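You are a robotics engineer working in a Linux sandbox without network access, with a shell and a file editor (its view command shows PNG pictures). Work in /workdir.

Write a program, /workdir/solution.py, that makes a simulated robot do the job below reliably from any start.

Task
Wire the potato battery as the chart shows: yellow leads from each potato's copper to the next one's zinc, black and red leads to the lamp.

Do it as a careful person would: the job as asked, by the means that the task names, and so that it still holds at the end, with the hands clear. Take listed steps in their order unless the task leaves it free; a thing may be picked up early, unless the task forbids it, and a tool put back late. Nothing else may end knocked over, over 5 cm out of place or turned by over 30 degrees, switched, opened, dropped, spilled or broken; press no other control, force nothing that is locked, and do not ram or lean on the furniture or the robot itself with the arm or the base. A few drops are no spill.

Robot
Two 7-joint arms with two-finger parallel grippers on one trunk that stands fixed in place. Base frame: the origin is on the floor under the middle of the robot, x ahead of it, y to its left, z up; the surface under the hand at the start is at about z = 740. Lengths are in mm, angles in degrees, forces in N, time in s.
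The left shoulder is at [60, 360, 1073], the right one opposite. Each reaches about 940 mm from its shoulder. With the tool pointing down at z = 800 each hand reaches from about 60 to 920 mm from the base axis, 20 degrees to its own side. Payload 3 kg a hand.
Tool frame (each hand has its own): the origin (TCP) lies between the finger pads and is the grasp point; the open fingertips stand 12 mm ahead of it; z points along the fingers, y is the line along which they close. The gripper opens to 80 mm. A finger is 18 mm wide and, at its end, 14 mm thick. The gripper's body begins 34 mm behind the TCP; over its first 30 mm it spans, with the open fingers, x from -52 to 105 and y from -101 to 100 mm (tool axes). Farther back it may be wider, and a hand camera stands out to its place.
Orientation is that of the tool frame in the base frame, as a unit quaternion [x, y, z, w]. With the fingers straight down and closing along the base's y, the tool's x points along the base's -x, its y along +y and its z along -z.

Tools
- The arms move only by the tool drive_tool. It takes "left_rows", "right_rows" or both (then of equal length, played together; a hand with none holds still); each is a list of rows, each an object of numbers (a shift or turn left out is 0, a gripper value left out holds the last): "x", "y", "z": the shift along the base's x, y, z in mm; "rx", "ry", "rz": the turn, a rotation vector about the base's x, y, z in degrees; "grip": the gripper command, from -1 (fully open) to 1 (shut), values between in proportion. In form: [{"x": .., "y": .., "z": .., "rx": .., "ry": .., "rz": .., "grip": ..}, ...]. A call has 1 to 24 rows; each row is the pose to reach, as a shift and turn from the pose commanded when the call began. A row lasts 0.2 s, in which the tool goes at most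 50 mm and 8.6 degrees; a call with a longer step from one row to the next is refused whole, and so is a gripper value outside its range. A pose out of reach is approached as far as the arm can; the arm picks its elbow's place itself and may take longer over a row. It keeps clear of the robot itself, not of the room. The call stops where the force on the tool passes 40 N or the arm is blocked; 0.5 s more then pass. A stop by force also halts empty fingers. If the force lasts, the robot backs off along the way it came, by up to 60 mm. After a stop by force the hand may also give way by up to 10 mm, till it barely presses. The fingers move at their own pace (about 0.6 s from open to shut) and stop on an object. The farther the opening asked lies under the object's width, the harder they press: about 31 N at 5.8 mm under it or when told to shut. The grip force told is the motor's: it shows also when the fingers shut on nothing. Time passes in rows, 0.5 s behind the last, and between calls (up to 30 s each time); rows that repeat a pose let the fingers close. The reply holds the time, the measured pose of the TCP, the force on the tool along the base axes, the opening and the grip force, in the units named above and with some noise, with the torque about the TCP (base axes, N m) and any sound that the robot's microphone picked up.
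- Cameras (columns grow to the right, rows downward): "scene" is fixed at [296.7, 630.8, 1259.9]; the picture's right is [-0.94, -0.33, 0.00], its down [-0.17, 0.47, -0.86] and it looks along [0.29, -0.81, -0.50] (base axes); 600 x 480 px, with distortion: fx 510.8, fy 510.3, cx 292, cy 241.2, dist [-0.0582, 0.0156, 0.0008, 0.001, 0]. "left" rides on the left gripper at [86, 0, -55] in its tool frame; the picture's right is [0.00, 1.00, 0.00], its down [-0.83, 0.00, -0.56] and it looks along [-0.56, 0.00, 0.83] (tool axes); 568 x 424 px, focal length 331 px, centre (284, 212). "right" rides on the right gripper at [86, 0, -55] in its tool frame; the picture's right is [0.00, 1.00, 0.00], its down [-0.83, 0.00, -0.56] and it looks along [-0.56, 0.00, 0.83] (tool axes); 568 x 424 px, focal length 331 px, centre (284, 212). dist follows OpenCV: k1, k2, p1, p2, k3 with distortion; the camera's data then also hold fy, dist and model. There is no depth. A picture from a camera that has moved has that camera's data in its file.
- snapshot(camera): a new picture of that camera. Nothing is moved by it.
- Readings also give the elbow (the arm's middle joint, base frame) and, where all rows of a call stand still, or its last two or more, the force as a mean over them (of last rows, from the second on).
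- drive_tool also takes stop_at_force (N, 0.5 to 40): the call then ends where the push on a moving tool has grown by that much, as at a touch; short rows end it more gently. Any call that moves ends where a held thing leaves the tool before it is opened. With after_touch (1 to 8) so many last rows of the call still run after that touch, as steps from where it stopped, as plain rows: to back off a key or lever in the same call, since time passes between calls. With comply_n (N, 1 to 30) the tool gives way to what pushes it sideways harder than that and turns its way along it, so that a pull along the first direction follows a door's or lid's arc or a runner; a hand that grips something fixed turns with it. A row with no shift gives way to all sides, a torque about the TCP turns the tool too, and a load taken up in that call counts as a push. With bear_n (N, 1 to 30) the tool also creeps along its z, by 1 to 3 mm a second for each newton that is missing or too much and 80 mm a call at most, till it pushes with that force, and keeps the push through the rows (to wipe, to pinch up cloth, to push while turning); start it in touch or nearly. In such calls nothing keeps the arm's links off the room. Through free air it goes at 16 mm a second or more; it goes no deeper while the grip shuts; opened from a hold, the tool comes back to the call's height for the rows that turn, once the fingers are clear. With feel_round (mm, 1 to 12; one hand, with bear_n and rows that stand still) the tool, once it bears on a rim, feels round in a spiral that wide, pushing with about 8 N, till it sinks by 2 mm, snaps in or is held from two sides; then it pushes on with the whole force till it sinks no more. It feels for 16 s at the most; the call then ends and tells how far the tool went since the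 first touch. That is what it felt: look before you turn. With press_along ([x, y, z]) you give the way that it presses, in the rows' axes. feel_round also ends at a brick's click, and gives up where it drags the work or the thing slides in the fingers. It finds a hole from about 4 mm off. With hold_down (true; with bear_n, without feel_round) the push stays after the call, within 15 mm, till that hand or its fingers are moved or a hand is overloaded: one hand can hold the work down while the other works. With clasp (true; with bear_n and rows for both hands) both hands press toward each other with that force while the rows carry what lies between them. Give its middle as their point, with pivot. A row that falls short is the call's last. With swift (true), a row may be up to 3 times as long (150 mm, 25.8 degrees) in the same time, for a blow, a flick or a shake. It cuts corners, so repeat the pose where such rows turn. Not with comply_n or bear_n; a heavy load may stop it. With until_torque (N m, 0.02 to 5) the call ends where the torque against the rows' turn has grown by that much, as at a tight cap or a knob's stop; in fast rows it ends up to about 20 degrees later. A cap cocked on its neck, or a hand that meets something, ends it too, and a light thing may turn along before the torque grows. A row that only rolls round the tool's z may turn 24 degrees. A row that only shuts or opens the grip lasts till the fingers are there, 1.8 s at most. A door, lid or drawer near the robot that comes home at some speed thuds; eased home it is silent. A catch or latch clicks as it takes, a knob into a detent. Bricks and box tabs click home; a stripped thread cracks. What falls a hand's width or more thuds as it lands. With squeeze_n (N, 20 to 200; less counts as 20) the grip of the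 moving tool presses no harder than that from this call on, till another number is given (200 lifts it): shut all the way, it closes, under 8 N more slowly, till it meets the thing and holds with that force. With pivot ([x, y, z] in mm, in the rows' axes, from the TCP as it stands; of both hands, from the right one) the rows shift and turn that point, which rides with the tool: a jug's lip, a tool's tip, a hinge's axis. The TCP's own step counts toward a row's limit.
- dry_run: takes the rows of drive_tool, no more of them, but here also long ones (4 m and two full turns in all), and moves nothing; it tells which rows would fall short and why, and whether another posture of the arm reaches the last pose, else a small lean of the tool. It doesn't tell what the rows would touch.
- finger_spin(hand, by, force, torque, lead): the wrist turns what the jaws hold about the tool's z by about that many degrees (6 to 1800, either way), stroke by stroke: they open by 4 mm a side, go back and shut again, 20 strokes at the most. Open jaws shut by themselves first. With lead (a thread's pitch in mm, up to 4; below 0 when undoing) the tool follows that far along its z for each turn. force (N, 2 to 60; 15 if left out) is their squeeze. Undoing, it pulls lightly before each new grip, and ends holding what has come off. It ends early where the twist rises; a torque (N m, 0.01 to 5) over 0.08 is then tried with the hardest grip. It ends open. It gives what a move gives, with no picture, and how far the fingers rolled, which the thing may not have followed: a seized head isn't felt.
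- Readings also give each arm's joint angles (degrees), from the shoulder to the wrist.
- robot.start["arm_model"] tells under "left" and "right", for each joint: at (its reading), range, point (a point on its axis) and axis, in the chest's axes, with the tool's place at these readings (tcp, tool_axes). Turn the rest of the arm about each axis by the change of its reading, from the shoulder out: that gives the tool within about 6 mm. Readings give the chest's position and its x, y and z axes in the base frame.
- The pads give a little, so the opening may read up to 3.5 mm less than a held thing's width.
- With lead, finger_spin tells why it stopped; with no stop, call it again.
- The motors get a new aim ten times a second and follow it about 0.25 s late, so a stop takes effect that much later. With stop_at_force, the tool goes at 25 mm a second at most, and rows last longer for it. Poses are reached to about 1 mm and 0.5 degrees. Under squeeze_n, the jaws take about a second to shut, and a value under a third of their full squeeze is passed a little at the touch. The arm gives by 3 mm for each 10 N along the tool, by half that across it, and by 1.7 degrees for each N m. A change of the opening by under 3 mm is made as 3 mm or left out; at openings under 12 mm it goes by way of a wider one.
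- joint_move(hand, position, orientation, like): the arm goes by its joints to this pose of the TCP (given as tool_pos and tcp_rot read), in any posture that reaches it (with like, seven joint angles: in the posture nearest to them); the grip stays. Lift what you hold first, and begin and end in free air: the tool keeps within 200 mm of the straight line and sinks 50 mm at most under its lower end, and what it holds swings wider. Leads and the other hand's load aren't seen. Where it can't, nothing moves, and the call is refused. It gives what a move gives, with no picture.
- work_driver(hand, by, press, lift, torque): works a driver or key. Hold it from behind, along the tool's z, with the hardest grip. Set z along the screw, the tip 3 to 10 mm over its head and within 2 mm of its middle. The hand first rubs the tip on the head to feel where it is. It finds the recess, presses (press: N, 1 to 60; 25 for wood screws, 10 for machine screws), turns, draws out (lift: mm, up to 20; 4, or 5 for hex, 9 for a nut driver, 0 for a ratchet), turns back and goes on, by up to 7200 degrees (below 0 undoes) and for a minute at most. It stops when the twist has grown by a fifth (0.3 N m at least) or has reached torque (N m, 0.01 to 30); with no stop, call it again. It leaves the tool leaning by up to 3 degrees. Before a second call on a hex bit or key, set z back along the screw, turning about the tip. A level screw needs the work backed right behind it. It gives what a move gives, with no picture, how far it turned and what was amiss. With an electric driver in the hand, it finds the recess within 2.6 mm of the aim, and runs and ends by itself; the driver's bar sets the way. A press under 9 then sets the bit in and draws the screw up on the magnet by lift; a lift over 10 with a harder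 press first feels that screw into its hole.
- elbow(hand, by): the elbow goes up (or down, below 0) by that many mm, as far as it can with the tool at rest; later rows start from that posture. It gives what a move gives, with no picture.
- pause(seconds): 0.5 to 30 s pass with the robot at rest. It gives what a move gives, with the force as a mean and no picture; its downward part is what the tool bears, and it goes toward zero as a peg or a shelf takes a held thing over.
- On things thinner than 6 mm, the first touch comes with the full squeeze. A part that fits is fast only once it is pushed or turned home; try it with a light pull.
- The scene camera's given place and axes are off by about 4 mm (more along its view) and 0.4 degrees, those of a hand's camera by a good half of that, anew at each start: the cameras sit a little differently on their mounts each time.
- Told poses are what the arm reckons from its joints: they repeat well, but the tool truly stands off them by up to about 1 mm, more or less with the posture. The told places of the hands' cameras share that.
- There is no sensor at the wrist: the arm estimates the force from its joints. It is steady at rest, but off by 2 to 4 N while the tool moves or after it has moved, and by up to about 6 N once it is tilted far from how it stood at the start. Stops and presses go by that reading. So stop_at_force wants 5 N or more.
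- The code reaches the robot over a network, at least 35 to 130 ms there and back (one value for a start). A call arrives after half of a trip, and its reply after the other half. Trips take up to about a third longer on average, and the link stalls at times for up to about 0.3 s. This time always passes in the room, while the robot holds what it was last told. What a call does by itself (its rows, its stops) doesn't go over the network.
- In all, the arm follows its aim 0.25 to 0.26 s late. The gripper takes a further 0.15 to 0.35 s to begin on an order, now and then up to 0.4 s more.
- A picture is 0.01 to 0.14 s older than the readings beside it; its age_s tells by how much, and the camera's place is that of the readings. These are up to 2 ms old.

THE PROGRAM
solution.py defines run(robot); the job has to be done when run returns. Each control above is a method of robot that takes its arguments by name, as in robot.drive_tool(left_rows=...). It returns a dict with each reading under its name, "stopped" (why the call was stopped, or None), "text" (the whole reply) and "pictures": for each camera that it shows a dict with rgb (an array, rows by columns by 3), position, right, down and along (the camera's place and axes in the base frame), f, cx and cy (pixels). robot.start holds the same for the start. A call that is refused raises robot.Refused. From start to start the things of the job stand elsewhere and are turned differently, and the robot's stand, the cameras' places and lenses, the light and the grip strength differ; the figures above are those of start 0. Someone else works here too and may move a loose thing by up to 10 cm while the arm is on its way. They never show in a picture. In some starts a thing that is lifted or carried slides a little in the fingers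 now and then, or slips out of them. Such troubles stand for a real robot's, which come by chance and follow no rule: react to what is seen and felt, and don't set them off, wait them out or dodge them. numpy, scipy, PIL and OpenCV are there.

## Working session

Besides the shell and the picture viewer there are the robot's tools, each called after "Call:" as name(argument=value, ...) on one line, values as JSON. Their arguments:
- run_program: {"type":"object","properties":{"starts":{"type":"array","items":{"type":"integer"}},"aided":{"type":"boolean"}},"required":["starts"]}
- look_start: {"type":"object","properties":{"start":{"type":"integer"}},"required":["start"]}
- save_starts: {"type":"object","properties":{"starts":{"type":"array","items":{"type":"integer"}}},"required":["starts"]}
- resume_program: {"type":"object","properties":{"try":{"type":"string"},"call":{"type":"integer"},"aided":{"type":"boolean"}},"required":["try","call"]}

Start 0 reads:
t: 0.0
left_tool_pos: [406.4, 56.4, 1062.5]
left_tcp_rot: [0.0, 1.0, 0.0, 0.0]
left_contact_force: [0.0, 0.0, 0.0]
left_torque: [0.0, 0.0, 0.0]
left_grip_width: 79.9
left_grasp_force: 0.1
left_joint angles: [31.6, -14.4, 9.2, 135.7, 2.7, 58.6, 39.1]
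left_elbow: [53.0, 348.9, 1399.0]
right_tool_pos: [566.9, -331.8, 1090.8]
right_tcp_rot: [0.0, 1.0, 0.0, 0.0]
right_contact_force: [0.0, 0.0, 0.0]
right_torque: [0.0, 0.0, 0.0]
right_grip_width: 79.9
right_grasp_force: 0.1
right_joint angles: [-0.5, -7.7, 3.6, 124.4, 0.5, 63.2, 2.8]
right_elbow: [99.0, -355.0, 1397.1]
chest position: [0.0, -0.1, 1073.1]
chest axes: [[1.0, 0.0, 0.0], [0.0, 1.0, 0.0], [0.0, 0.0, 1.0]]
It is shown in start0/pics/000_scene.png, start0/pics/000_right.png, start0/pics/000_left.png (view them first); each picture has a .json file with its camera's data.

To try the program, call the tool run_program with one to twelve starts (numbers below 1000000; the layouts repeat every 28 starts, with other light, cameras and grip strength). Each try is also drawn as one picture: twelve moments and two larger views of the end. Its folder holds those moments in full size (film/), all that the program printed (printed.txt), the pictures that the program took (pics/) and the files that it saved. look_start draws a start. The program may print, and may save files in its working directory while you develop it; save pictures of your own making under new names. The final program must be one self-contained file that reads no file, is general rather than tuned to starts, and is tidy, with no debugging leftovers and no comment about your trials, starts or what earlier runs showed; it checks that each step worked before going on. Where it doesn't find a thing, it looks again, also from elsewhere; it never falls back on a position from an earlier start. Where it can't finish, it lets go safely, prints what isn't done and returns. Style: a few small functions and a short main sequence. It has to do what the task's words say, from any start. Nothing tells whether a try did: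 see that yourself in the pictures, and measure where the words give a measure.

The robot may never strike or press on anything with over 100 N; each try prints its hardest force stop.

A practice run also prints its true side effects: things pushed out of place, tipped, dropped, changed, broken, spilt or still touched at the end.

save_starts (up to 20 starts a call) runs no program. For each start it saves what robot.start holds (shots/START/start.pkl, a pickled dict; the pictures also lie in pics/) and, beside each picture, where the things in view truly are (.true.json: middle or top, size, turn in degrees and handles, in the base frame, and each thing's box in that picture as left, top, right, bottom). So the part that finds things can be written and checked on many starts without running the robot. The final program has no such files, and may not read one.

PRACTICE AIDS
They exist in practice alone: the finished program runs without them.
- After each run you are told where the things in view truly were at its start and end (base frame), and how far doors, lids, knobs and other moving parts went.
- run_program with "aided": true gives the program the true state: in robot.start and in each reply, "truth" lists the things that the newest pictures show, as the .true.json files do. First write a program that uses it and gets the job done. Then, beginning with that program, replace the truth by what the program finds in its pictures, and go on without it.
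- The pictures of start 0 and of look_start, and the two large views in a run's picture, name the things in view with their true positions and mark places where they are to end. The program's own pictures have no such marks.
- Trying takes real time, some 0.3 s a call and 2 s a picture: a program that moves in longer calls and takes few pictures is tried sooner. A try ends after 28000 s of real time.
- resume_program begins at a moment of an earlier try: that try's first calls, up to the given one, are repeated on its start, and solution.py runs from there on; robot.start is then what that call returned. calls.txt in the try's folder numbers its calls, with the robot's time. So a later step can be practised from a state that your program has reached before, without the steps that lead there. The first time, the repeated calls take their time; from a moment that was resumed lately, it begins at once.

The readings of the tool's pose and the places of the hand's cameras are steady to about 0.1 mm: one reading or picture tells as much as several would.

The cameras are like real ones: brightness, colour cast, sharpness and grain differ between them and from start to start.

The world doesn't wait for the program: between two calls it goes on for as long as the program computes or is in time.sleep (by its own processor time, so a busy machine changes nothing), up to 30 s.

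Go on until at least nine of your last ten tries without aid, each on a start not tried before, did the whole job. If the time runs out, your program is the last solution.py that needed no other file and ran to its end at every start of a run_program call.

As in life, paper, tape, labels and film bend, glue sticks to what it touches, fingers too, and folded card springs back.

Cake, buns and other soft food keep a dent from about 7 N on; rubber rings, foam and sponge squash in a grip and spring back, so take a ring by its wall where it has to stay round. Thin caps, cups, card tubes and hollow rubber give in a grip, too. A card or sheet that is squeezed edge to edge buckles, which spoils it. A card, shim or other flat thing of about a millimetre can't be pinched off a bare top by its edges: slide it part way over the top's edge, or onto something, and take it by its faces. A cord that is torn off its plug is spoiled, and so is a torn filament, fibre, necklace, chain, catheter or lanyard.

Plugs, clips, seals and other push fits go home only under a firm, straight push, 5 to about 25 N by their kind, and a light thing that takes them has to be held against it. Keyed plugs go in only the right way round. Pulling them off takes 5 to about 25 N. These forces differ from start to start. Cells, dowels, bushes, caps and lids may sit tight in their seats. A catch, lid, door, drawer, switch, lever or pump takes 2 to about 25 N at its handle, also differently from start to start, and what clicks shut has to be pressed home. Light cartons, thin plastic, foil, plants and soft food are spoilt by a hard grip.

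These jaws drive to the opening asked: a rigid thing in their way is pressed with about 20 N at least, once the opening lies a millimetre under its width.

```bash
cd /workdir; ls -laR . | head -50; cat start0/pics/*.json; nproc; free -g; python3 -V; python3 -c "import cv2, scipy, numpy; print(cv2.__version__, scipy.__version__, numpy.__version__)"; pip list 2>/dev/null
```

```text
.:
total 16
drwxr-xr-x  4 agent agent 4096 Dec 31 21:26 .
drwxr-xr-x 22 root  root  4096 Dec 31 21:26 ..
drwxr-xr-x  2 agent agent 4096 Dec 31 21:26 pics
drwxr-xr-x  3 agent agent 4096 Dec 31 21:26 start0

./pics:
total 8
drwxr-xr-x 2 agent agent 4096 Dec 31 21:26 .
drwxr-xr-x 4 agent agent 4096 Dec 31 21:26 ..

./start0:
total 12
drwxr-xr-x 3 agent agent 4096 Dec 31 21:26 .
drwxr-xr-x 4 agent agent 4096 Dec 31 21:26 ..
drwxr-xr-x 2 agent agent 4096 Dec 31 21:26 pics

./start0/pics:
total 1152
drwxr-xr-x 2 agent agent   4096 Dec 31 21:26 .
drwxr-xr-x 3 agent agent   4096 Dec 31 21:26 ..
-rw-r--r-- 1 agent agent    194 Jan  1  1970 000_left.json
-rw-r--r-- 1 agent agent 379205 Jan  1  1970 000_left.png
-rw-r--r-- 1 agent agent    195 Jan  1  1970 000_right.json
-rw-r--r-- 1 agent agent 363378 Jan  1  1970 000_right.png
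-rw-r--r-- 1 agent agent    273 Jan  1  1970 000_scene.json
-rw-r--r-- 1 agent agent 410121 Jan  1  1970 000_scene.png
{"position": [321.3, 56.4, 1116.1], "right": [0.0015, 1.0, -0.0013], "down": [0.8277, -0.0004, 0.5612], "along": [0.5612, -0.0018, -0.8277], "f": 330.7, "cx": 284.0, "cy": 212.0, "age_s": 0.048}{"position": [482.7, -332.6, 1145.7], "right": [0.0005, 1.0, -0.0013], "down": [0.8274, 0.0003, 0.5617], "along": [0.5617, -0.0013, -0.8274], "f": 330.7, "cx": 284.0, "cy": 212.0, "age_s": 0.045}{"position": [296.7, 630.8, 1259.9], "right": [-0.9426, -0.3338, 0.0], "down": [-0.1678, 0.4737, -0.8646], "along": [0.2886, -0.815, -0.5025], "f": 510.8, "cx": 292.0, "cy": 241.2, "fy": 510.3, "dist": [-0.0582, 0.0156, 0.0008, 0.001, 0], "model": "radial", "age_s": 0.048}2
               total        used        free      shared  buff/cache   available
Mem:               3           0           3           0           0           3
Swap:              0           0           0
Python 3.13.15
4.12.0 1.16.1 2.3.5
```

View /workdir/start0/pics/000_scene.png

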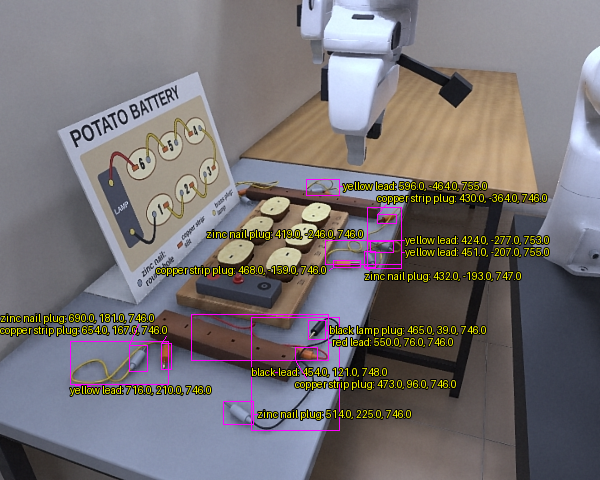

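View /workdir/start0/pics/000_left.png

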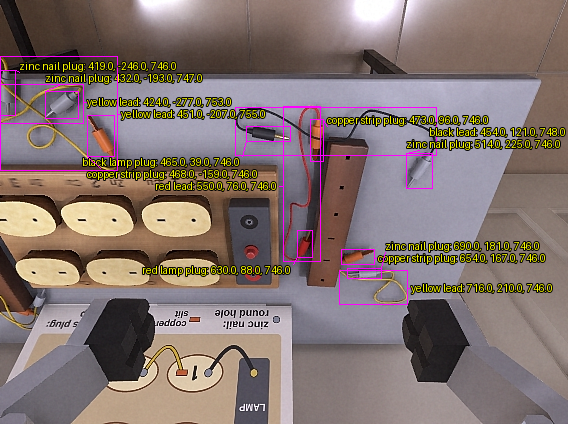

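View /workdir/start0/pics/000_right.png

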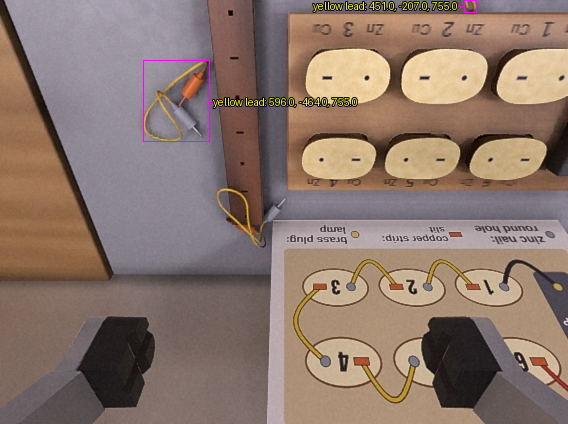

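Call:
save_starts(starts=[0,1,2,3,4,5,6,7,8,9,10,11,12,13])

```text
shots/0: start.pkl, pics/000_scene.true.json, pics/000_right.true.json, pics/000_left.true.json
shots/1: start.pkl, pics/000_scene.true.json, pics/000_right.true.json, pics/000_left.true.json
shots/2: start.pkl, pics/000_scene.true.json, pics/000_right.true.json, pics/000_left.true.json
shots/3: start.pkl, pics/000_scene.true.json, pics/000_right.true.json, pics/000_left.true.json
shots/4: start.pkl, pics/000_scene.true.json, pics/000_right.true.json, pics/000_left.true.json
shots/5: start.pkl, pics/000_scene.true.json, pics/000_right.true.json, pics/000_left.true.json
shots/6: start.pkl, pics/000_scene.true.json, pics/000_right.true.json, pics/000_left.true.json
shots/7: start.pkl, pics/000_scene.true.json, pics/000_right.true.json, pics/000_left.true.json
shots/8: start.pkl, pics/000_scene.true.json, pics/000_right.true.json, pics/000_left.true.json
shots/9: start.pkl, pics/000_scene.true.json, pics/000_right.true.json, pics/000_left.true.json
shots/10: start.pkl, pics/000_scene.true.json, pics/000_right.true.json, pics/000_left.true.json
shots/11: start.pkl, pics/000_scene.true.json, pics/000_right.true.json, pics/000_left.true.json
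shots/12: start.pkl, pics/000_scene.true.json, pics/000_right.true.json, pics/000_left.true.json
shots/13: start.pkl, pics/000_scene.true.json, pics/000_right.true.json, pics/000_left.true.json
```

Call:
look_start(start=1)

```text
t: 0.0
left_tool_pos: [480.3, 70.8, 1046.6]
left_tcp_rot: [-0.001, 1.0, 0.0, 0.0]
left_contact_force: [0.0, 0.0, 0.0]
left_torque: [0.0, 0.0, 0.0]
left_grip_width: 79.9
left_grasp_force: 0.1
left_joint angles: [-9.5, -6.6, 43.2, 127.9, 5.4, 57.0, 30.6]
left_elbow: [92.1, 308.0, 1394.1]
right_tool_pos: [563.7, -364.8, 1065.7]
right_tcp_rot: [0.0, 1.0, 0.0, -0.001]
right_contact_force: [0.0, 0.0, 0.0]
right_torque: [0.0, 0.0, 0.0]
right_grip_width: 79.9
right_grasp_force: 0.0
right_joint angles: [-1.4, -7.0, 0.8, 127.5, 0.1, 59.5, -0.7]
right_elbow: [103.2, -360.0, 1397.0]
chest position: [-0.1, -0.1, 1073.0]
chest axes: [[1.0, 0.0004, 0.0], [-0.0004, 1.0, 0.0], [0.0, 0.0, 1.0]]
pictures: runs/002_start1/pics/000_scene.png, runs/002_start1/pics/000_right.png, runs/002_start1/pics/000_left.png
```

```bash
cd /workdir; ls shots/0 shots/0/pics; for f in shots/0/pics/*.true.json; do echo $f; python3 -c "
import json,sys
d=json.load(open('$f'))
for x in (d if isinstance(d,list) else [d]): print(x)
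"; done; python3 -c "
import pickle
d=pickle.load(open('shots/0/start.pkl','rb'))
for k,v in d.items():
    if k=='pictures':
        for c,p in v.items(): print(c,{a:(b if a!='rgb' else b.shape) for a,b in p.items()})
    else: print(k,v)
"
```

```text
shots/0:
pics
start.pkl

shots/0/pics:
000_left.json
000_left.png
000_left.true.json
000_right.json
000_right.png
000_right.true.json
000_scene.json
000_scene.png
000_scene.true.json
shots/0/pics/000_left.true.json
{'time_s': 0.0, 'things': [{'name': 'black lead', 'centre': [454.0, 121.0, 748.0], 'corners': [[440.0, 8.0, 742.0], [456.0, 4.0, 745.0], [491.0, 234.0, 746.0], [468.0, 235.0, 743.0]], 'top_z': 766.0, 'box': [235, 107, 436, 155]}, {'name': 'black lamp plug', 'centre': [465.0, 39.0, 746.0], 'size': [13.0, 13.0, 51.0], 'yaw': -12.0, 'tilt': 90, 'foot_top_z': [739.0, 754.0], 'box': [246, 126, 290, 141]}, {'name': 'zinc nail plug', 'centre': [514.0, 225.0, 746.0], 'size': [13.0, 13.0, 51.0], 'yaw': 71.0, 'tilt': 90, 'foot_top_z': [740.0, 753.0], 'box': [406, 153, 432, 188]}, {'name': 'red lead', 'centre': [550.0, 76.0, 746.0], 'corners': [[436.0, 83.0, 741.0], [662.0, 62.0, 741.0], [664.0, 75.0, 745.0], [437.0, 94.0, 745.0]], 'top_z': 766.0, 'box': [283, 106, 320, 261]}, {'name': 'red lamp plug', 'centre': [630.0, 88.0, 746.0], 'size': [13.0, 13.0, 51.0], 'yaw': 73.0, 'tilt': 90, 'foot_top_z': [737.0, 755.0], 'box': [297, 230, 312, 257]}, {'name': 'copper strip plug', 'centre': [473.0, 96.0, 746.0], 'size': [13.0, 13.0, 51.0], 'yaw': 88.0, 'tilt': 90, 'foot_top_z': [737.0, 756.0], 'box': [310, 119, 323, 161]}, {'name': 'yellow lead', 'centre': [716.0, 210.0, 746.0], 'corners': [[665.0, 145.0, 746.0], [672.0, 140.0, 745.0], [764.0, 230.0, 741.0], [740.0, 256.0, 752.0]], 'top_z': 753.0, 'box': [339, 270, 407, 304]},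 {'name': 'copper strip plug', 'centre': [654.0, 167.0, 746.0], 'size': [13.0, 13.0, 51.0], 'yaw': 6.0, 'tilt': 90, 'foot_top_z': [740.0, 753.0], 'box': [341, 249, 374, 264]}, {'name': 'zinc nail plug', 'centre': [690.0, 181.0, 746.0], 'size': [13.0, 13.0, 51.0], 'yaw': -176.0, 'tilt': 90, 'foot_top_z': [740.0, 753.0], 'box': [347, 268, 381, 278]}, {'name': 'yellow lead', 'centre': [424.0, -277.0, 753.0], 'corners': [[407.0, -160.0, 759.0], [404.0, -394.0, 757.0], [407.0, -392.0, 749.0], [411.0, -160.0, 750.0]], 'top_z': 769.0, 'box': [0, 84, 83, 123]}, {'name': 'copper strip plug', 'centre': [430.0, -364.0, 746.0], 'size': [13.0, 13.0, 51.0], 'yaw': 142.0, 'tilt': 90, 'foot_top_z': [739.0, 754.0]}, {'name': 'zinc nail plug', 'centre': [432.0, -193.0, 747.0], 'size': [13.0, 13.0, 51.0], 'yaw': -157.0, 'tilt': 91, 'foot_top_z': [739.0, 755.0], 'box': [45, 91, 78, 118]}, {'name': 'yellow lead', 'centre': [451.0, -207.0, 755.0], 'corners': [[379.0, -231.0, 758.0], [397.0, -237.0, 746.0], [504.0, -149.0, 759.0], [504.0, -148.0, 756.0]], 'top_z': 771.0, 'box': [0, 56, 117, 170]}, {'name': 'copper strip plug', 'centre': [468.0, -159.0, 746.0], 'size': [13.0, 13.0, 51.0], 'yaw': 104.0, 'tilt': 90, 'foot_top_z': [739.0, 754.0], 'box': [87, 115, 114, 156]}, {'name': 'zinc nail plug', 'centre': [419.0, -246.0, 746.0], 'size': [13.0, 13.0, 51.0], 'yaw': -113.0, 'tilt': 90, 'foot_top_z': [739.0, 754.0], 'box': [0, 70, 15, 115]}, {'name': 'yellow lead', 'centre': [596.0, -464.0, 755.0], 'corners': [[549.0, -417.0, 762.0], [631.0, -504.0, 746.0], [644.0, -472.0, 742.0], [550.0, -416.0, 756.0]], 'top_z': 777.0}]}
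shots/0/pics/000_right.true.json
{'time_s': 0.0, 'things': [{'name': 'black lead', 'centre': [454.0, 121.0, 748.0], 'corners': [[440.0, 8.0, 742.0], [456.0, 4.0, 745.0], [491.0, 234.0, 746.0], [468.0, 235.0, 743.0]], 'top_z': 766.0}, {'name': 'black lamp plug', 'centre': [465.0, 39.0, 746.0], 'size': [13.0, 13.0, 51.0], 'yaw': -12.0, 'tilt': 90, 'foot_top_z': [739.0, 754.0]}, {'name': 'zinc nail plug', 'centre': [514.0, 225.0, 746.0], 'size': [13.0, 13.0, 51.0], 'yaw': 71.0, 'tilt': 90, 'foot_top_z': [740.0, 753.0]}, {'name': 'red lead', 'centre': [550.0, 76.0, 746.0], 'corners': [[436.0, 83.0, 741.0], [662.0, 62.0, 741.0], [664.0, 75.0, 745.0], [437.0, 94.0, 745.0]], 'top_z': 766.0}, {'name': 'red lamp plug', 'centre': [630.0, 88.0, 746.0], 'size': [13.0, 13.0, 51.0], 'yaw': 73.0, 'tilt': 90, 'foot_top_z': [737.0, 755.0]}, {'name': 'copper strip plug', 'centre': [473.0, 96.0, 746.0], 'size': [13.0, 13.0, 51.0], 'yaw': 88.0, 'tilt': 90, 'foot_top_z': [737.0, 756.0]}, {'name': 'yellow lead', 'centre': [716.0, 210.0, 746.0], 'corners': [[665.0, 145.0, 746.0], [672.0, 140.0, 745.0], [764.0, 230.0, 741.0], [740.0, 256.0, 752.0]], 'top_z': 753.0}, {'name': 'copper strip plug', 'centre': [654.0, 167.0, 746.0], 'size': [13.0, 13.0, 51.0], 'yaw': 6.0, 'tilt': 90, 'foot_top_z': [740.0, 753.0]}, {'name': 'zinc nail plug', 'centre': [690.0, 181.0, 746.0], 'size': [13.0, 13.0, 51.0], 'yaw': -176.0, 'tilt': 90, 'foot_top_z': [740.0, 753.0]}, {'name': 'yellow lead', 'centre': [424.0, -277.0, 753.0], 'corners': [[407.0, -160.0, 759.0], [404.0, -394.0, 757.0], [407.0, -392.0, 749.0], [411.0, -160.0, 750.0]], 'top_z': 769.0}, {'name': 'copper strip plug', 'centre': [430.0, -364.0, 746.0], 'size': [13.0, 13.0, 51.0], 'yaw': 142.0, 'tilt': 90, 'foot_top_z': [739.0, 754.0]}, {'name': 'zinc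 nail plug', 'centre': [432.0, -193.0, 747.0], 'size': [13.0, 13.0, 51.0], 'yaw': -157.0, 'tilt': 91, 'foot_top_z': [739.0, 755.0]}, {'name': 'yellow lead', 'centre': [451.0, -207.0, 755.0], 'corners': [[379.0, -231.0, 758.0], [397.0, -237.0, 746.0], [504.0, -149.0, 759.0], [504.0, -148.0, 756.0]], 'top_z': 771.0, 'box': [464, 0, 476, 12]}, {'name': 'copper strip plug', 'centre': [468.0, -159.0, 746.0], 'size': [13.0, 13.0, 51.0], 'yaw': 104.0, 'tilt': 90, 'foot_top_z': [739.0, 754.0]}, {'name': 'zinc nail plug', 'centre': [419.0, -246.0, 746.0], 'size': [13.0, 13.0, 51.0], 'yaw': -113.0, 'tilt': 90, 'foot_top_z': [739.0, 754.0]}, {'name': 'yellow lead', 'centre': [596.0, -464.0, 755.0], 'corners': [[549.0, -417.0, 762.0], [631.0, -504.0, 746.0], [644.0, -472.0, 742.0], [550.0, -416.0, 756.0]], 'top_z': 777.0, 'box': [143, 60, 209, 141]}]}
shots/0/pics/000_scene.true.json
{'time_s': 0.0, 'things': [{'name': 'black lead', 'centre': [454.0, 121.0, 748.0], 'corners': [[440.0, 8.0, 742.0], [456.0, 4.0, 745.0], [491.0, 234.0, 746.0], [468.0, 235.0, 743.0]], 'top_z': 766.0, 'box': [251, 317, 339, 430]}, {'name': 'black lamp plug', 'centre': [465.0, 39.0, 746.0], 'size': [13.0, 13.0, 51.0], 'yaw': -12.0, 'tilt': 90, 'foot_top_z': [739.0, 754.0], 'box': [308, 320, 325, 339]}, {'name': 'zinc nail plug', 'centre': [514.0, 225.0, 746.0], 'size': [13.0, 13.0, 51.0], 'yaw': 71.0, 'tilt': 90, 'foot_top_z': [740.0, 753.0], 'box': [223, 401, 253, 424]}, {'name': 'red lead', 'centre': [550.0, 76.0, 746.0], 'corners': [[436.0, 83.0, 741.0], [662.0, 62.0, 741.0], [664.0, 75.0, 745.0], [437.0, 94.0, 745.0]], 'top_z': 766.0, 'box': [191, 314, 328, 360]}, {'name': 'red lamp plug', 'centre': [630.0, 88.0, 746.0], 'size': [13.0, 13.0, 51.0], 'yaw': 73.0, 'tilt': 90, 'foot_top_z': [737.0, 755.0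]}, {'name': 'copper strip plug', 'centre': [473.0, 96.0, 746.0], 'size': [13.0, 13.0, 51.0], 'yaw': 88.0, 'tilt': 90, 'foot_top_z': [737.0, 756.0], 'box': [295, 347, 317, 360]}, {'name': 'yellow lead', 'centre': [716.0, 210.0, 746.0], 'corners': [[665.0, 145.0, 746.0], [672.0, 140.0, 745.0], [764.0, 230.0, 741.0], [740.0, 256.0, 752.0]], 'top_z': 753.0, 'box': [70, 341, 168, 384]}, {'name': 'copper strip plug', 'centre': [654.0, 167.0, 746.0], 'size': [13.0, 13.0, 51.0], 'yaw': 6.0, 'tilt': 90, 'foot_top_z': [740.0, 753.0], 'box': [161, 343, 171, 369]}, {'name': 'zinc nail plug', 'centre': [690.0, 181.0, 746.0], 'size': [13.0, 13.0, 51.0], 'yaw': -176.0, 'tilt': 90, 'foot_top_z': [740.0, 753.0], 'box': [129, 345, 147, 371]}, {'name': 'yellow lead', 'centre': [424.0, -277.0, 753.0], 'corners': [[407.0, -160.0, 759.0], [404.0, -394.0, 757.0], [407.0, -392.0, 749.0], [411.0, -160.0, 750.0]], 'top_z': 769.0, 'box': [367, 207, 401, 268]}, {'name': 'copper strip plug', 'centre': [430.0, -364.0, 746.0], 'size': [13.0, 13.0, 51.0], 'yaw': 142.0, 'tilt': 90, 'foot_top_z': [739.0, 754.0], 'box': [377, 214, 396, 223]}, {'name': 'zinc nail plug', 'centre': [432.0, -193.0, 747.0], 'size': [13.0, 13.0, 51.0], 'yaw': -157.0, 'tilt': 91, 'foot_top_z': [739.0, 755.0], 'box': [364, 251, 375, 267]}, {'name': 'yellow lead', 'centre': [451.0, -207.0, 755.0], 'corners': [[379.0, -231.0, 758.0], [397.0, -237.0, 746.0], [504.0, -149.0, 759.0], [504.0, -148.0, 756.0]], 'top_z': 771.0, 'box': [325, 240, 401, 264]}, {'name': 'copper strip plug', 'centre': [468.0, -159.0, 746.0], 'size': [13.0, 13.0, 51.0], 'yaw': 104.0, 'tilt': 90, 'foot_top_z': [739.0, 754.0], 'box': [333, 260, 360, 267]}, {'name': 'zinc nail plug', 'centre': [419.0, -246.0, 746.0], 'size': [13.0, 13.0, 51.0], 'yaw': -113.0, 'tilt':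 90, 'foot_top_z': [739.0, 754.0], 'box': [370, 241, 393, 252]}, {'name': 'yellow lead', 'centre': [596.0, -464.0, 755.0], 'corners': [[549.0, -417.0, 762.0], [631.0, -504.0, 746.0], [644.0, -472.0, 742.0], [550.0, -416.0, 756.0]], 'top_z': 777.0, 'box': [306, 179, 339, 195]}]}
stopped None
text t: 0.0
left_tool_pos: [406.4, 56.4, 1062.5]
left_tcp_rot: [0.0, 1.0, 0.0, 0.0]
left_contact_force: [0.0, 0.0, 0.0]
left_torque: [0.0, 0.0, 0.0]
left_grip_width: 79.9
left_grasp_force: 0.1
left_joint angles: [31.6, -14.4, 9.2, 135.7, 2.7, 58.6, 39.1]
left_elbow: [53.0, 348.9, 1399.0]
right_tool_pos: [566.9, -331.8, 1090.8]
right_tcp_rot: [0.0, 1.0, 0.0, 0.0]
right_contact_force: [0.0, 0.0, 0.0]
right_torque: [0.0, 0.0, 0.0]
right_grip_width: 79.9
right_grasp_force: 0.1
right_joint angles: [-0.5, -7.7, 3.6, 124.4, 0.5, 63.2, 2.8]
right_elbow: [99.0, -355.0, 1397.1]
chest position: [0.0, -0.1, 1073.1]
chest axes: [[1.0, 0.0, 0.0], [0.0, 1.0, 0.0], [0.0, 0.0, 1.0]]
t 0.0
left_tool_pos [406.4, 56.4, 1062.5]
left_tcp_rot [0.0, 1.0, 0.0, 0.0]
left_contact_force [0.0, 0.0, 0.0]
left_torque [0.0, 0.0, 0.0]
left_grip_width 79.9
left_grasp_force 0.1
left_joint angles [31.6, -14.4, 9.2, 135.7, 2.7, 58.6, 39.1]
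left_elbow [53.0, 348.9, 1399.0]
right_tool_pos [566.9, -331.8, 1090.8]
right_tcp_rot [0.0, 1.0, 0.0, 0.0]
right_contact_force [0.0, 0.0, 0.0]
right_torque [0.0, 0.0, 0.0]
right_grip_width 79.9
right_grasp_force 0.1
right_joint angles [-0.5, -7.7, 3.6, 124.4, 0.5, 63.2, 2.8]
right_elbow [99.0, -355.0, 1397.1]
chest position [0.0, -0.1, 1073.1]
chest axes [[1.0, 0.0, 0.0], [0.0, 1.0, 0.0], [0.0, 0.0, 1.0]]
scene {'position': array([ 296.7,  630.8, 1259.9]), 'right': array([-0.9426, -0.3338,  0.    ]), 'down': array([-0.1678,  0.4737, -0.8646]), 'along': array([ 0.2886, -0.815 , -0.5025]), 'f': 510.8, 'cx': 292.0, 'cy': 241.2, 'fy': 510.3, 'dist': array([-0.0582,  0.0156,  0.0008,  0.001 ,  0.    ]), 'model': 'radial', 'age_s': 0.048, 'rgb': (480, 600, 3)}
right {'position': array([ 482.7, -332.6, 1145.7]), 'right': array([ 5.0e-04,  1.0e+00, -1.3e-03]), 'down': array([8.274e-01, 3.000e-04, 5.617e-01]), 'along': array([ 0.5617, -0.0013, -0.8274]), 'f': 330.7, 'cx': 284.0, 'cy': 212.0, 'age_s': 0.045, 'rgb': (424, 568, 3)}
left {'position': array([ 321.3,   56.4, 1116.1]), 'right': array([ 0.0015,  1.    , -0.0013]), 'down': array([ 8.277e-01, -4.000e-04,  5.612e-01]), 'along': array([ 0.5612, -0.0018, -0.8277]), 'f': 330.7, 'cx': 284.0, 'cy': 212.0, 'age_s': 0.048, 'rgb': (424, 568, 3)}
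arm_model {'left': {'at': [31.58, -14.44, 9.21, 135.72, 2.69, 58.58, 39.09], 'range': [[-164.0, 164.0], [-99.0, 99.0], [-164.0, 164.0], [6.0, 174.0], [-164.0, 164.0], [-33.0, 179.0], [-209.0, 119.0]], 'point': [[60.0, 360.0, 0.0], [60.0, 360.0, 0.0], [-7.1, 401.3, 306.0], [53.1, 348.7, 326.3], [338.3, 111.9, 196.4], [338.3, 111.9, 196.4], [406.6, 56.4, 89.4]], 'axis': [[0.0, 0.0, -1.0], [0.5237, 0.8519, 0.0], [0.2124, -0.1306, -0.9684], [0.6491, 0.7597, 0.0399], [-0.6621, 0.5383, 0.5215], [0.6308, 0.776, 0.0], [0.0001, 0.0, 1.0]], 'slides': [False, False, False, False, False, False, False], 'tcp': [406.5, 56.4, -10.6], 'tool_axes': [[-1.0, 0.0003, 0.0001], [0.0003, 1.0, 0.0], [-0.0001, 0.0, -1.0]]}, 'right': {'at': [-0.52, -7.68, 3.57, 124.45, 0.53, 63.22, 2.76], 'range': [[-164.0, 164.0], [-99.0, 99.0], [-164.0, 164.0], [6.0, 174.0], [-164.0, 164.0], [-33.0, 179.0], [-209.0, 119.0]], 'point': [[60.0, -360.0, 0.0], [60.0, -360.0, 0.0], [17.8, -359.6, 313.2], [99.4, -355.2, 324.2], [478.9, -336.0, 224.8], [478.9, -336.0, 224.8], [566.8, -331.8, 117.8]], 'axis': [[0.0, 0.0, 1.0], [0.009, 1.0, 0.0], [-0.1337, 0.0012, 0.991], [-0.0526, 0.9986, -0.0083], [0.8917, 0.0433, -0.4505], [-0.0485, 0.9988, 0.0], [0.0001, 0.0, -1.0]], 'slides': [False, False, False, False, False, False, False], 'tcp': [566.8, -331.8, 17.8], 'tool_axes': [[-1.0, -0.0004, -0.0001], [-0.0004, 1.0, 0.0], [0.0001, 0.0, -1.0]]}}
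```

View /workdir/runs/002_start1/pics/000_scene.png

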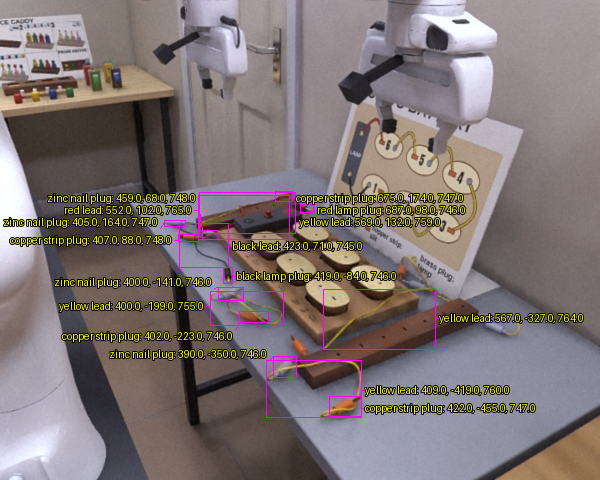

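```bash
cd /workdir; mkdir -p view; cat > tile.py <<'E'
import sys,pickle,cv2,numpy as np
def tile(ims,cols):
    h=max(i.shape[0] for i in ims);w=max(i.shape[1] for i in ims)
    rows=(len(ims)+cols-1)//cols
    o=np.zeros((rows*h,cols*w,3),np.uint8)
    for k,i in enumerate(ims): o[k//cols*h:k//cols*h+i.shape[0],k%cols*w:k%cols*w+i.shape[1]]=i
    return o
if __name__=='__main__':
    ims=[]
    for s in sys.argv[2:]:
        d=pickle.load(open(f'shots/{s}/start.pkl','rb'))
        ims+=[d['pictures'][c]['rgb'][...,::-1] for c in ('scene','right','left')]
    cv2.imwrite(sys.argv[1],tile(ims,3))
E
python3 tile.py view/a.png 0 1 2; python3 tile.py view/b.png 3 4 5;python3 tile.py view/c.png 6 7 8
```

```text
(no output)
```

View /workdir/view/a.png

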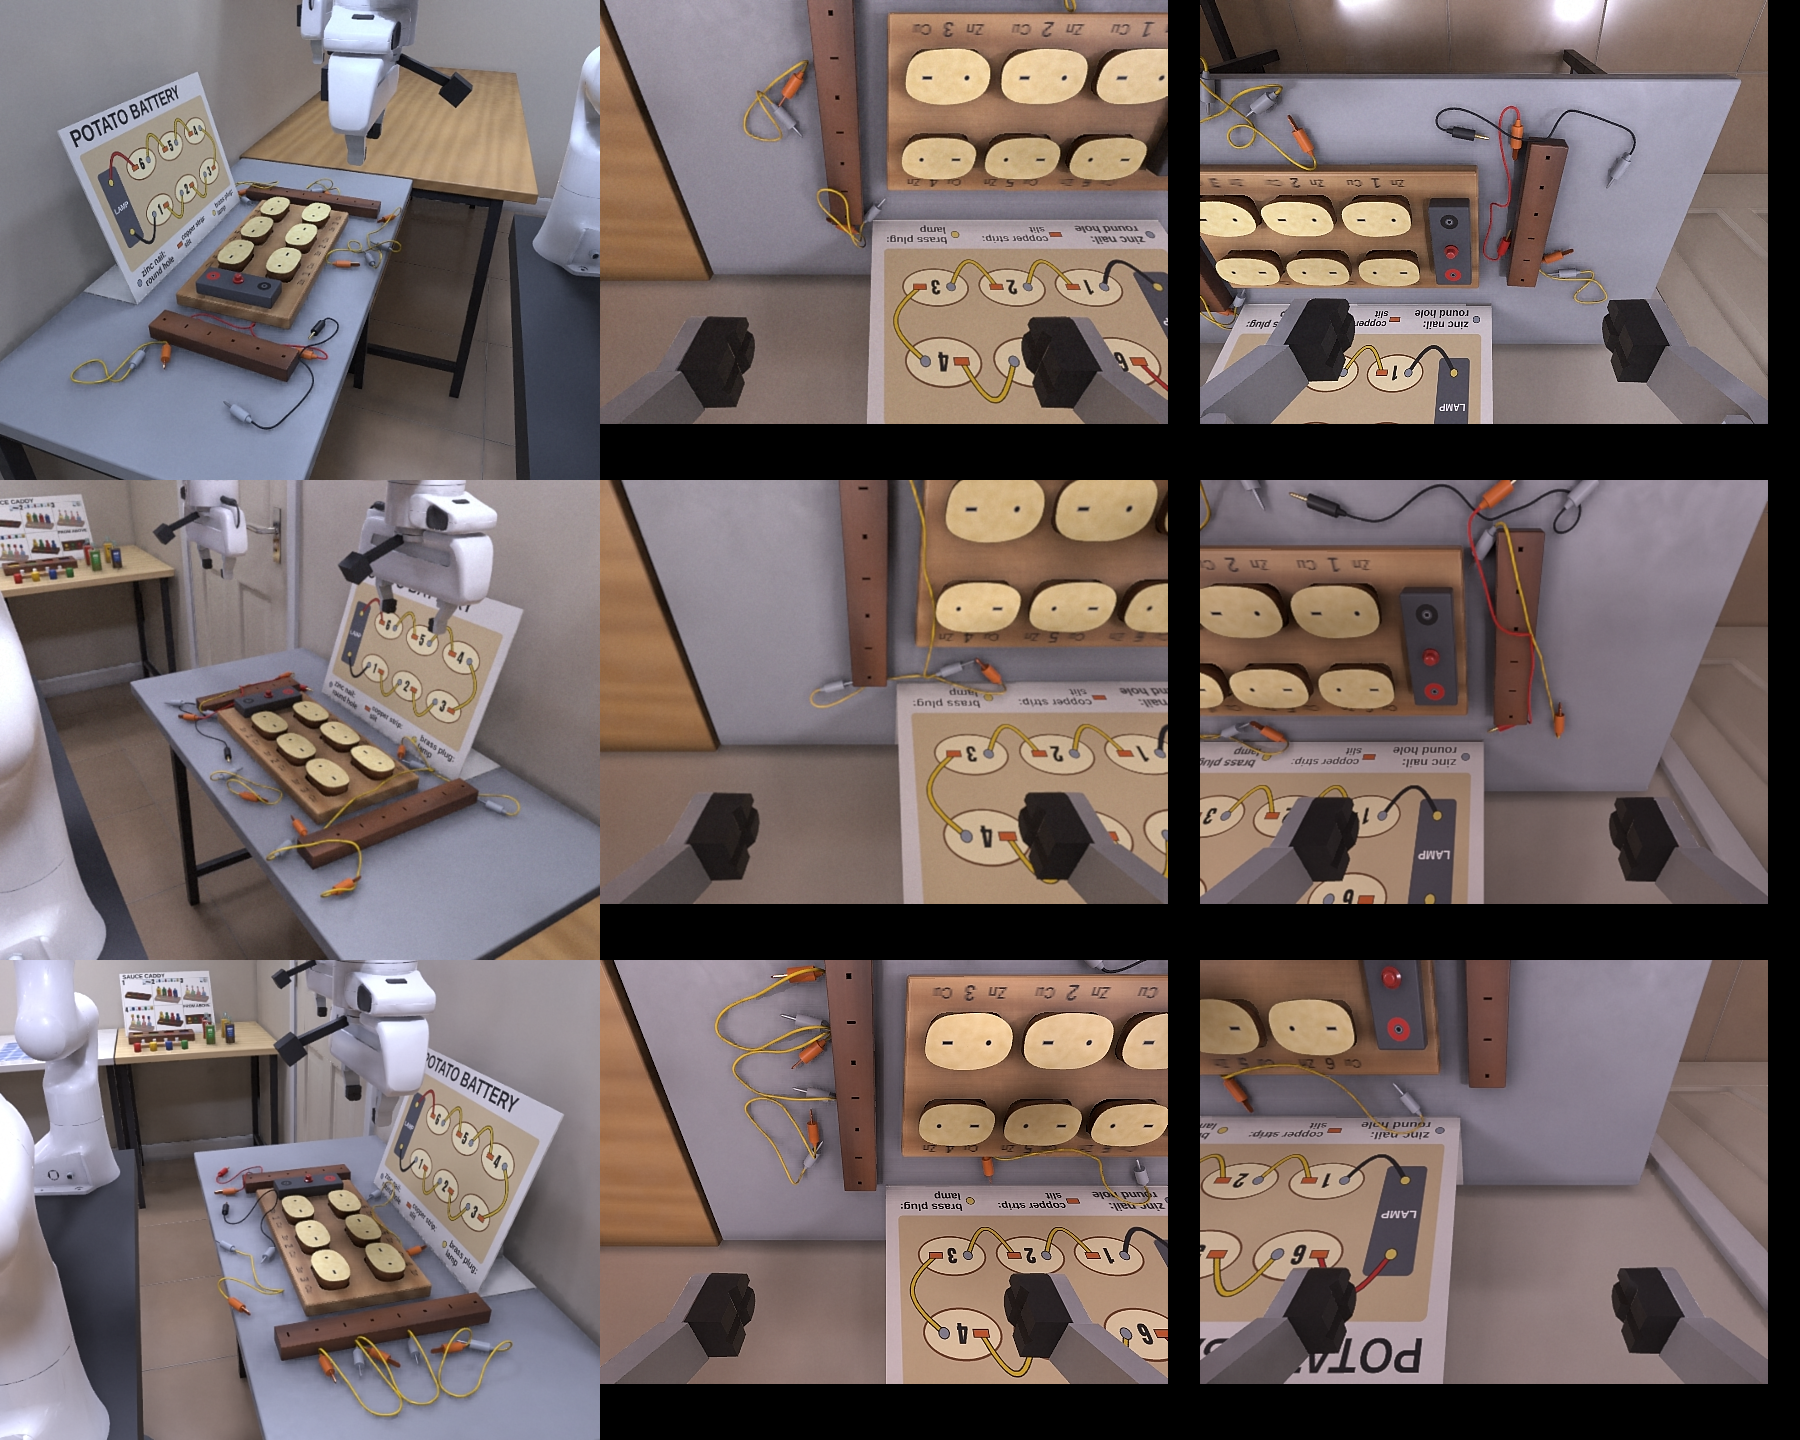

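View /workdir/view/b.png

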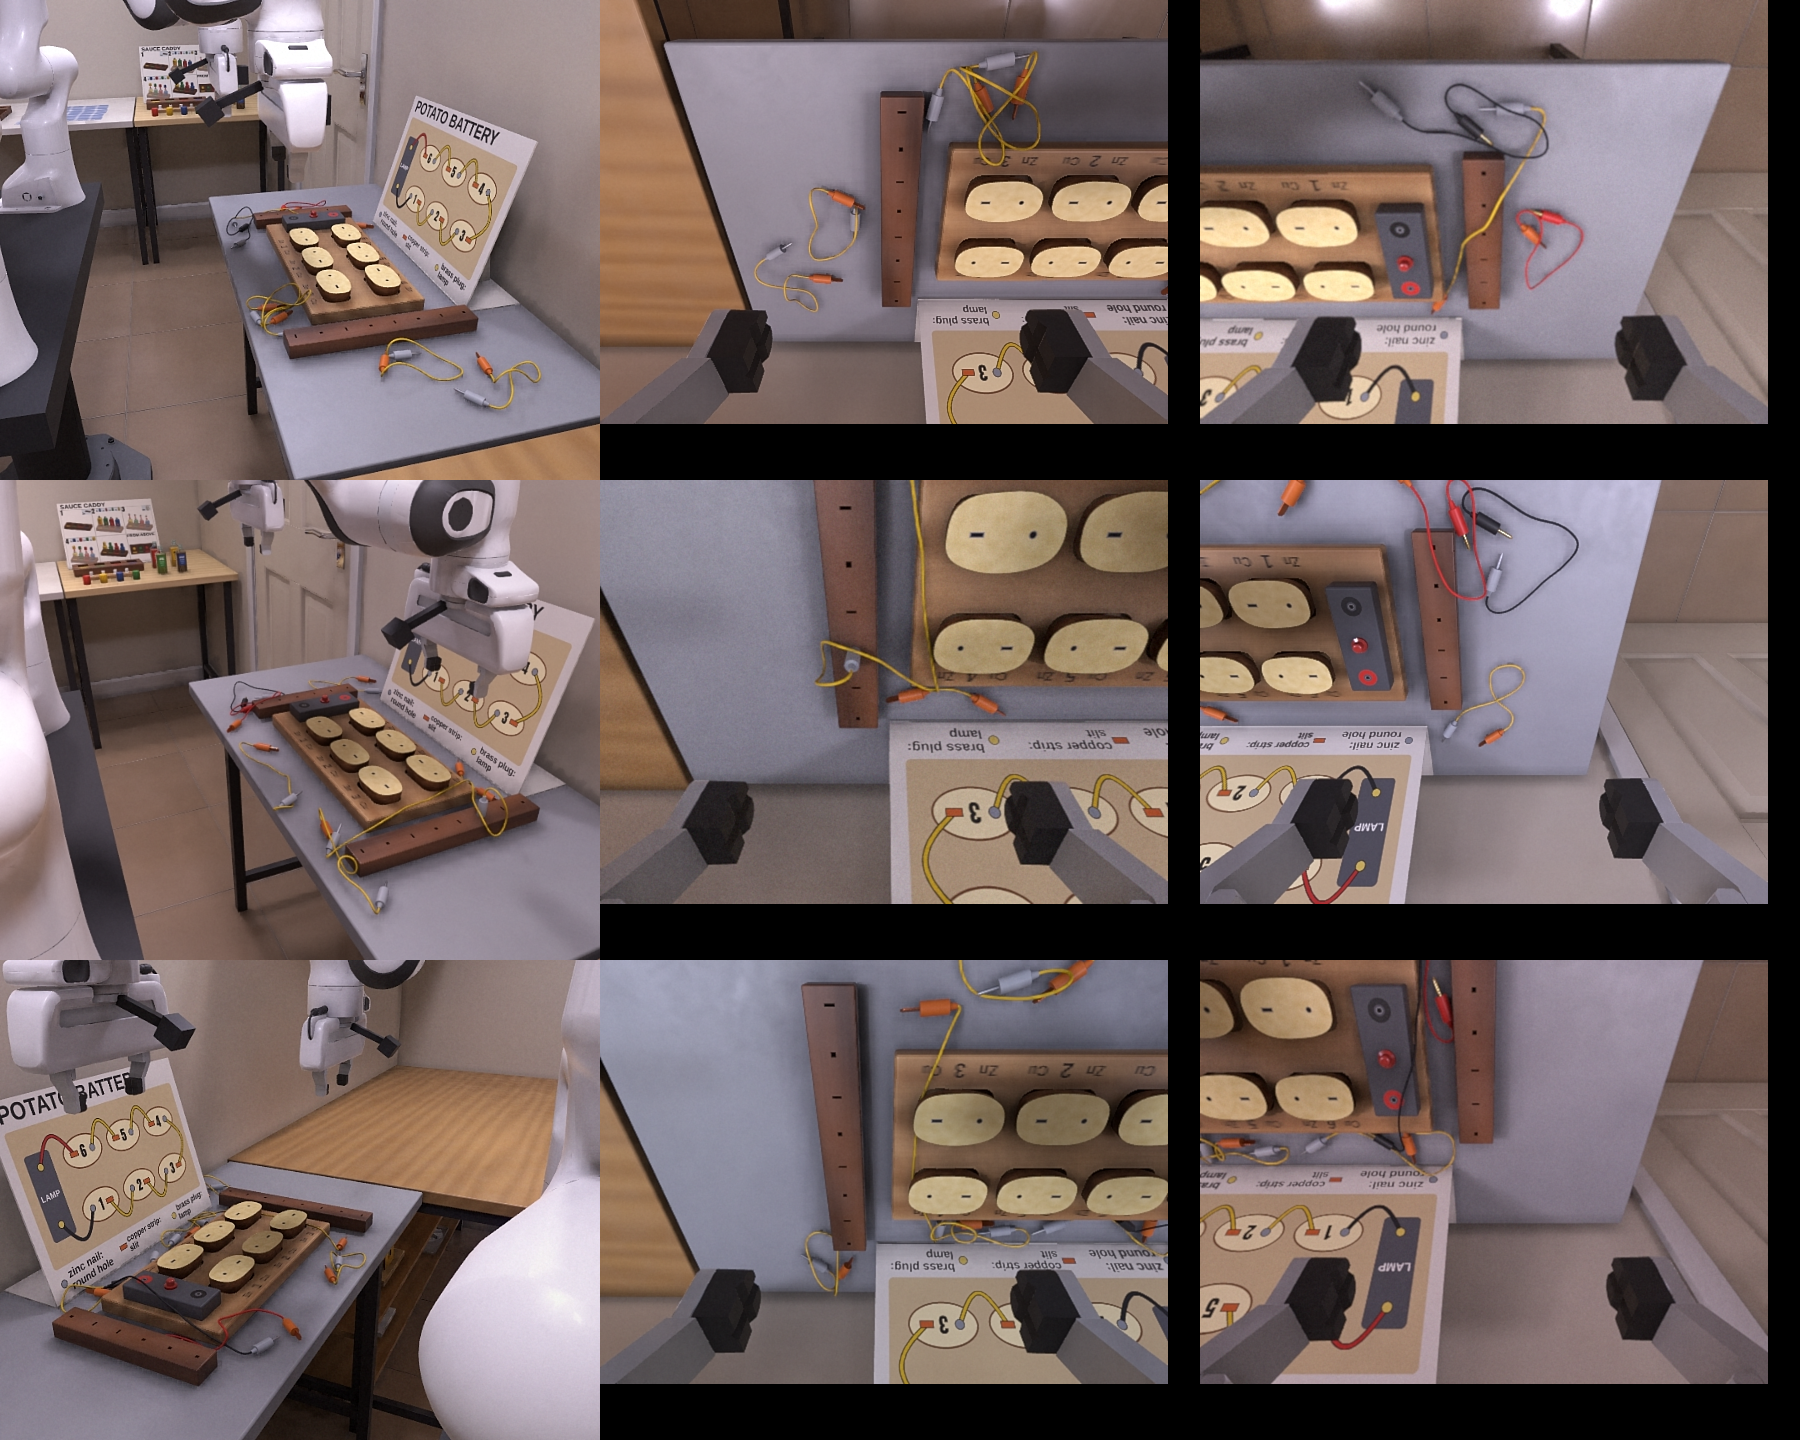

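Call:
save_starts(starts=[14,15,16,17,18,19,20,21,22,23,24,25,26,27,28,29])

```text
shots/14: start.pkl, pics/000_scene.true.json, pics/000_right.true.json, pics/000_left.true.json
shots/15: start.pkl, pics/000_scene.true.json, pics/000_right.true.json, pics/000_left.true.json
shots/16: start.pkl, pics/000_scene.true.json, pics/000_right.true.json, pics/000_left.true.json
shots/17: start.pkl, pics/000_scene.true.json, pics/000_right.true.json, pics/000_left.true.json
shots/18: start.pkl, pics/000_scene.true.json, pics/000_right.true.json, pics/000_left.true.json
shots/19: start.pkl, pics/000_scene.true.json, pics/000_right.true.json, pics/000_left.true.json
shots/20: start.pkl, pics/000_scene.true.json, pics/000_right.true.json, pics/000_left.true.json
shots/21: start.pkl, pics/000_scene.true.json, pics/000_right.true.json, pics/000_left.true.json
shots/22: start.pkl, pics/000_scene.true.json, pics/000_right.true.json, pics/000_left.true.json
shots/23: start.pkl, pics/000_scene.true.json, pics/000_right.true.json, pics/000_left.true.json
shots/24: start.pkl, pics/000_scene.true.json, pics/000_right.true.json, pics/000_left.true.json
shots/25: start.pkl, pics/000_scene.true.json, pics/000_right.true.json, pics/000_left.true.json
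shots/26: start.pkl, pics/000_scene.true.json, pics/000_right.true.json, pics/000_left.true.json
shots/27: start.pkl, pics/000_scene.true.json, pics/000_right.true.json, pics/000_left.true.json
shots/28: start.pkl, pics/000_scene.true.json, pics/000_right.true.json, pics/000_left.true.json
shots/29: start.pkl, pics/000_scene.true.json, pics/000_right.true.json, pics/000_left.true.json
```

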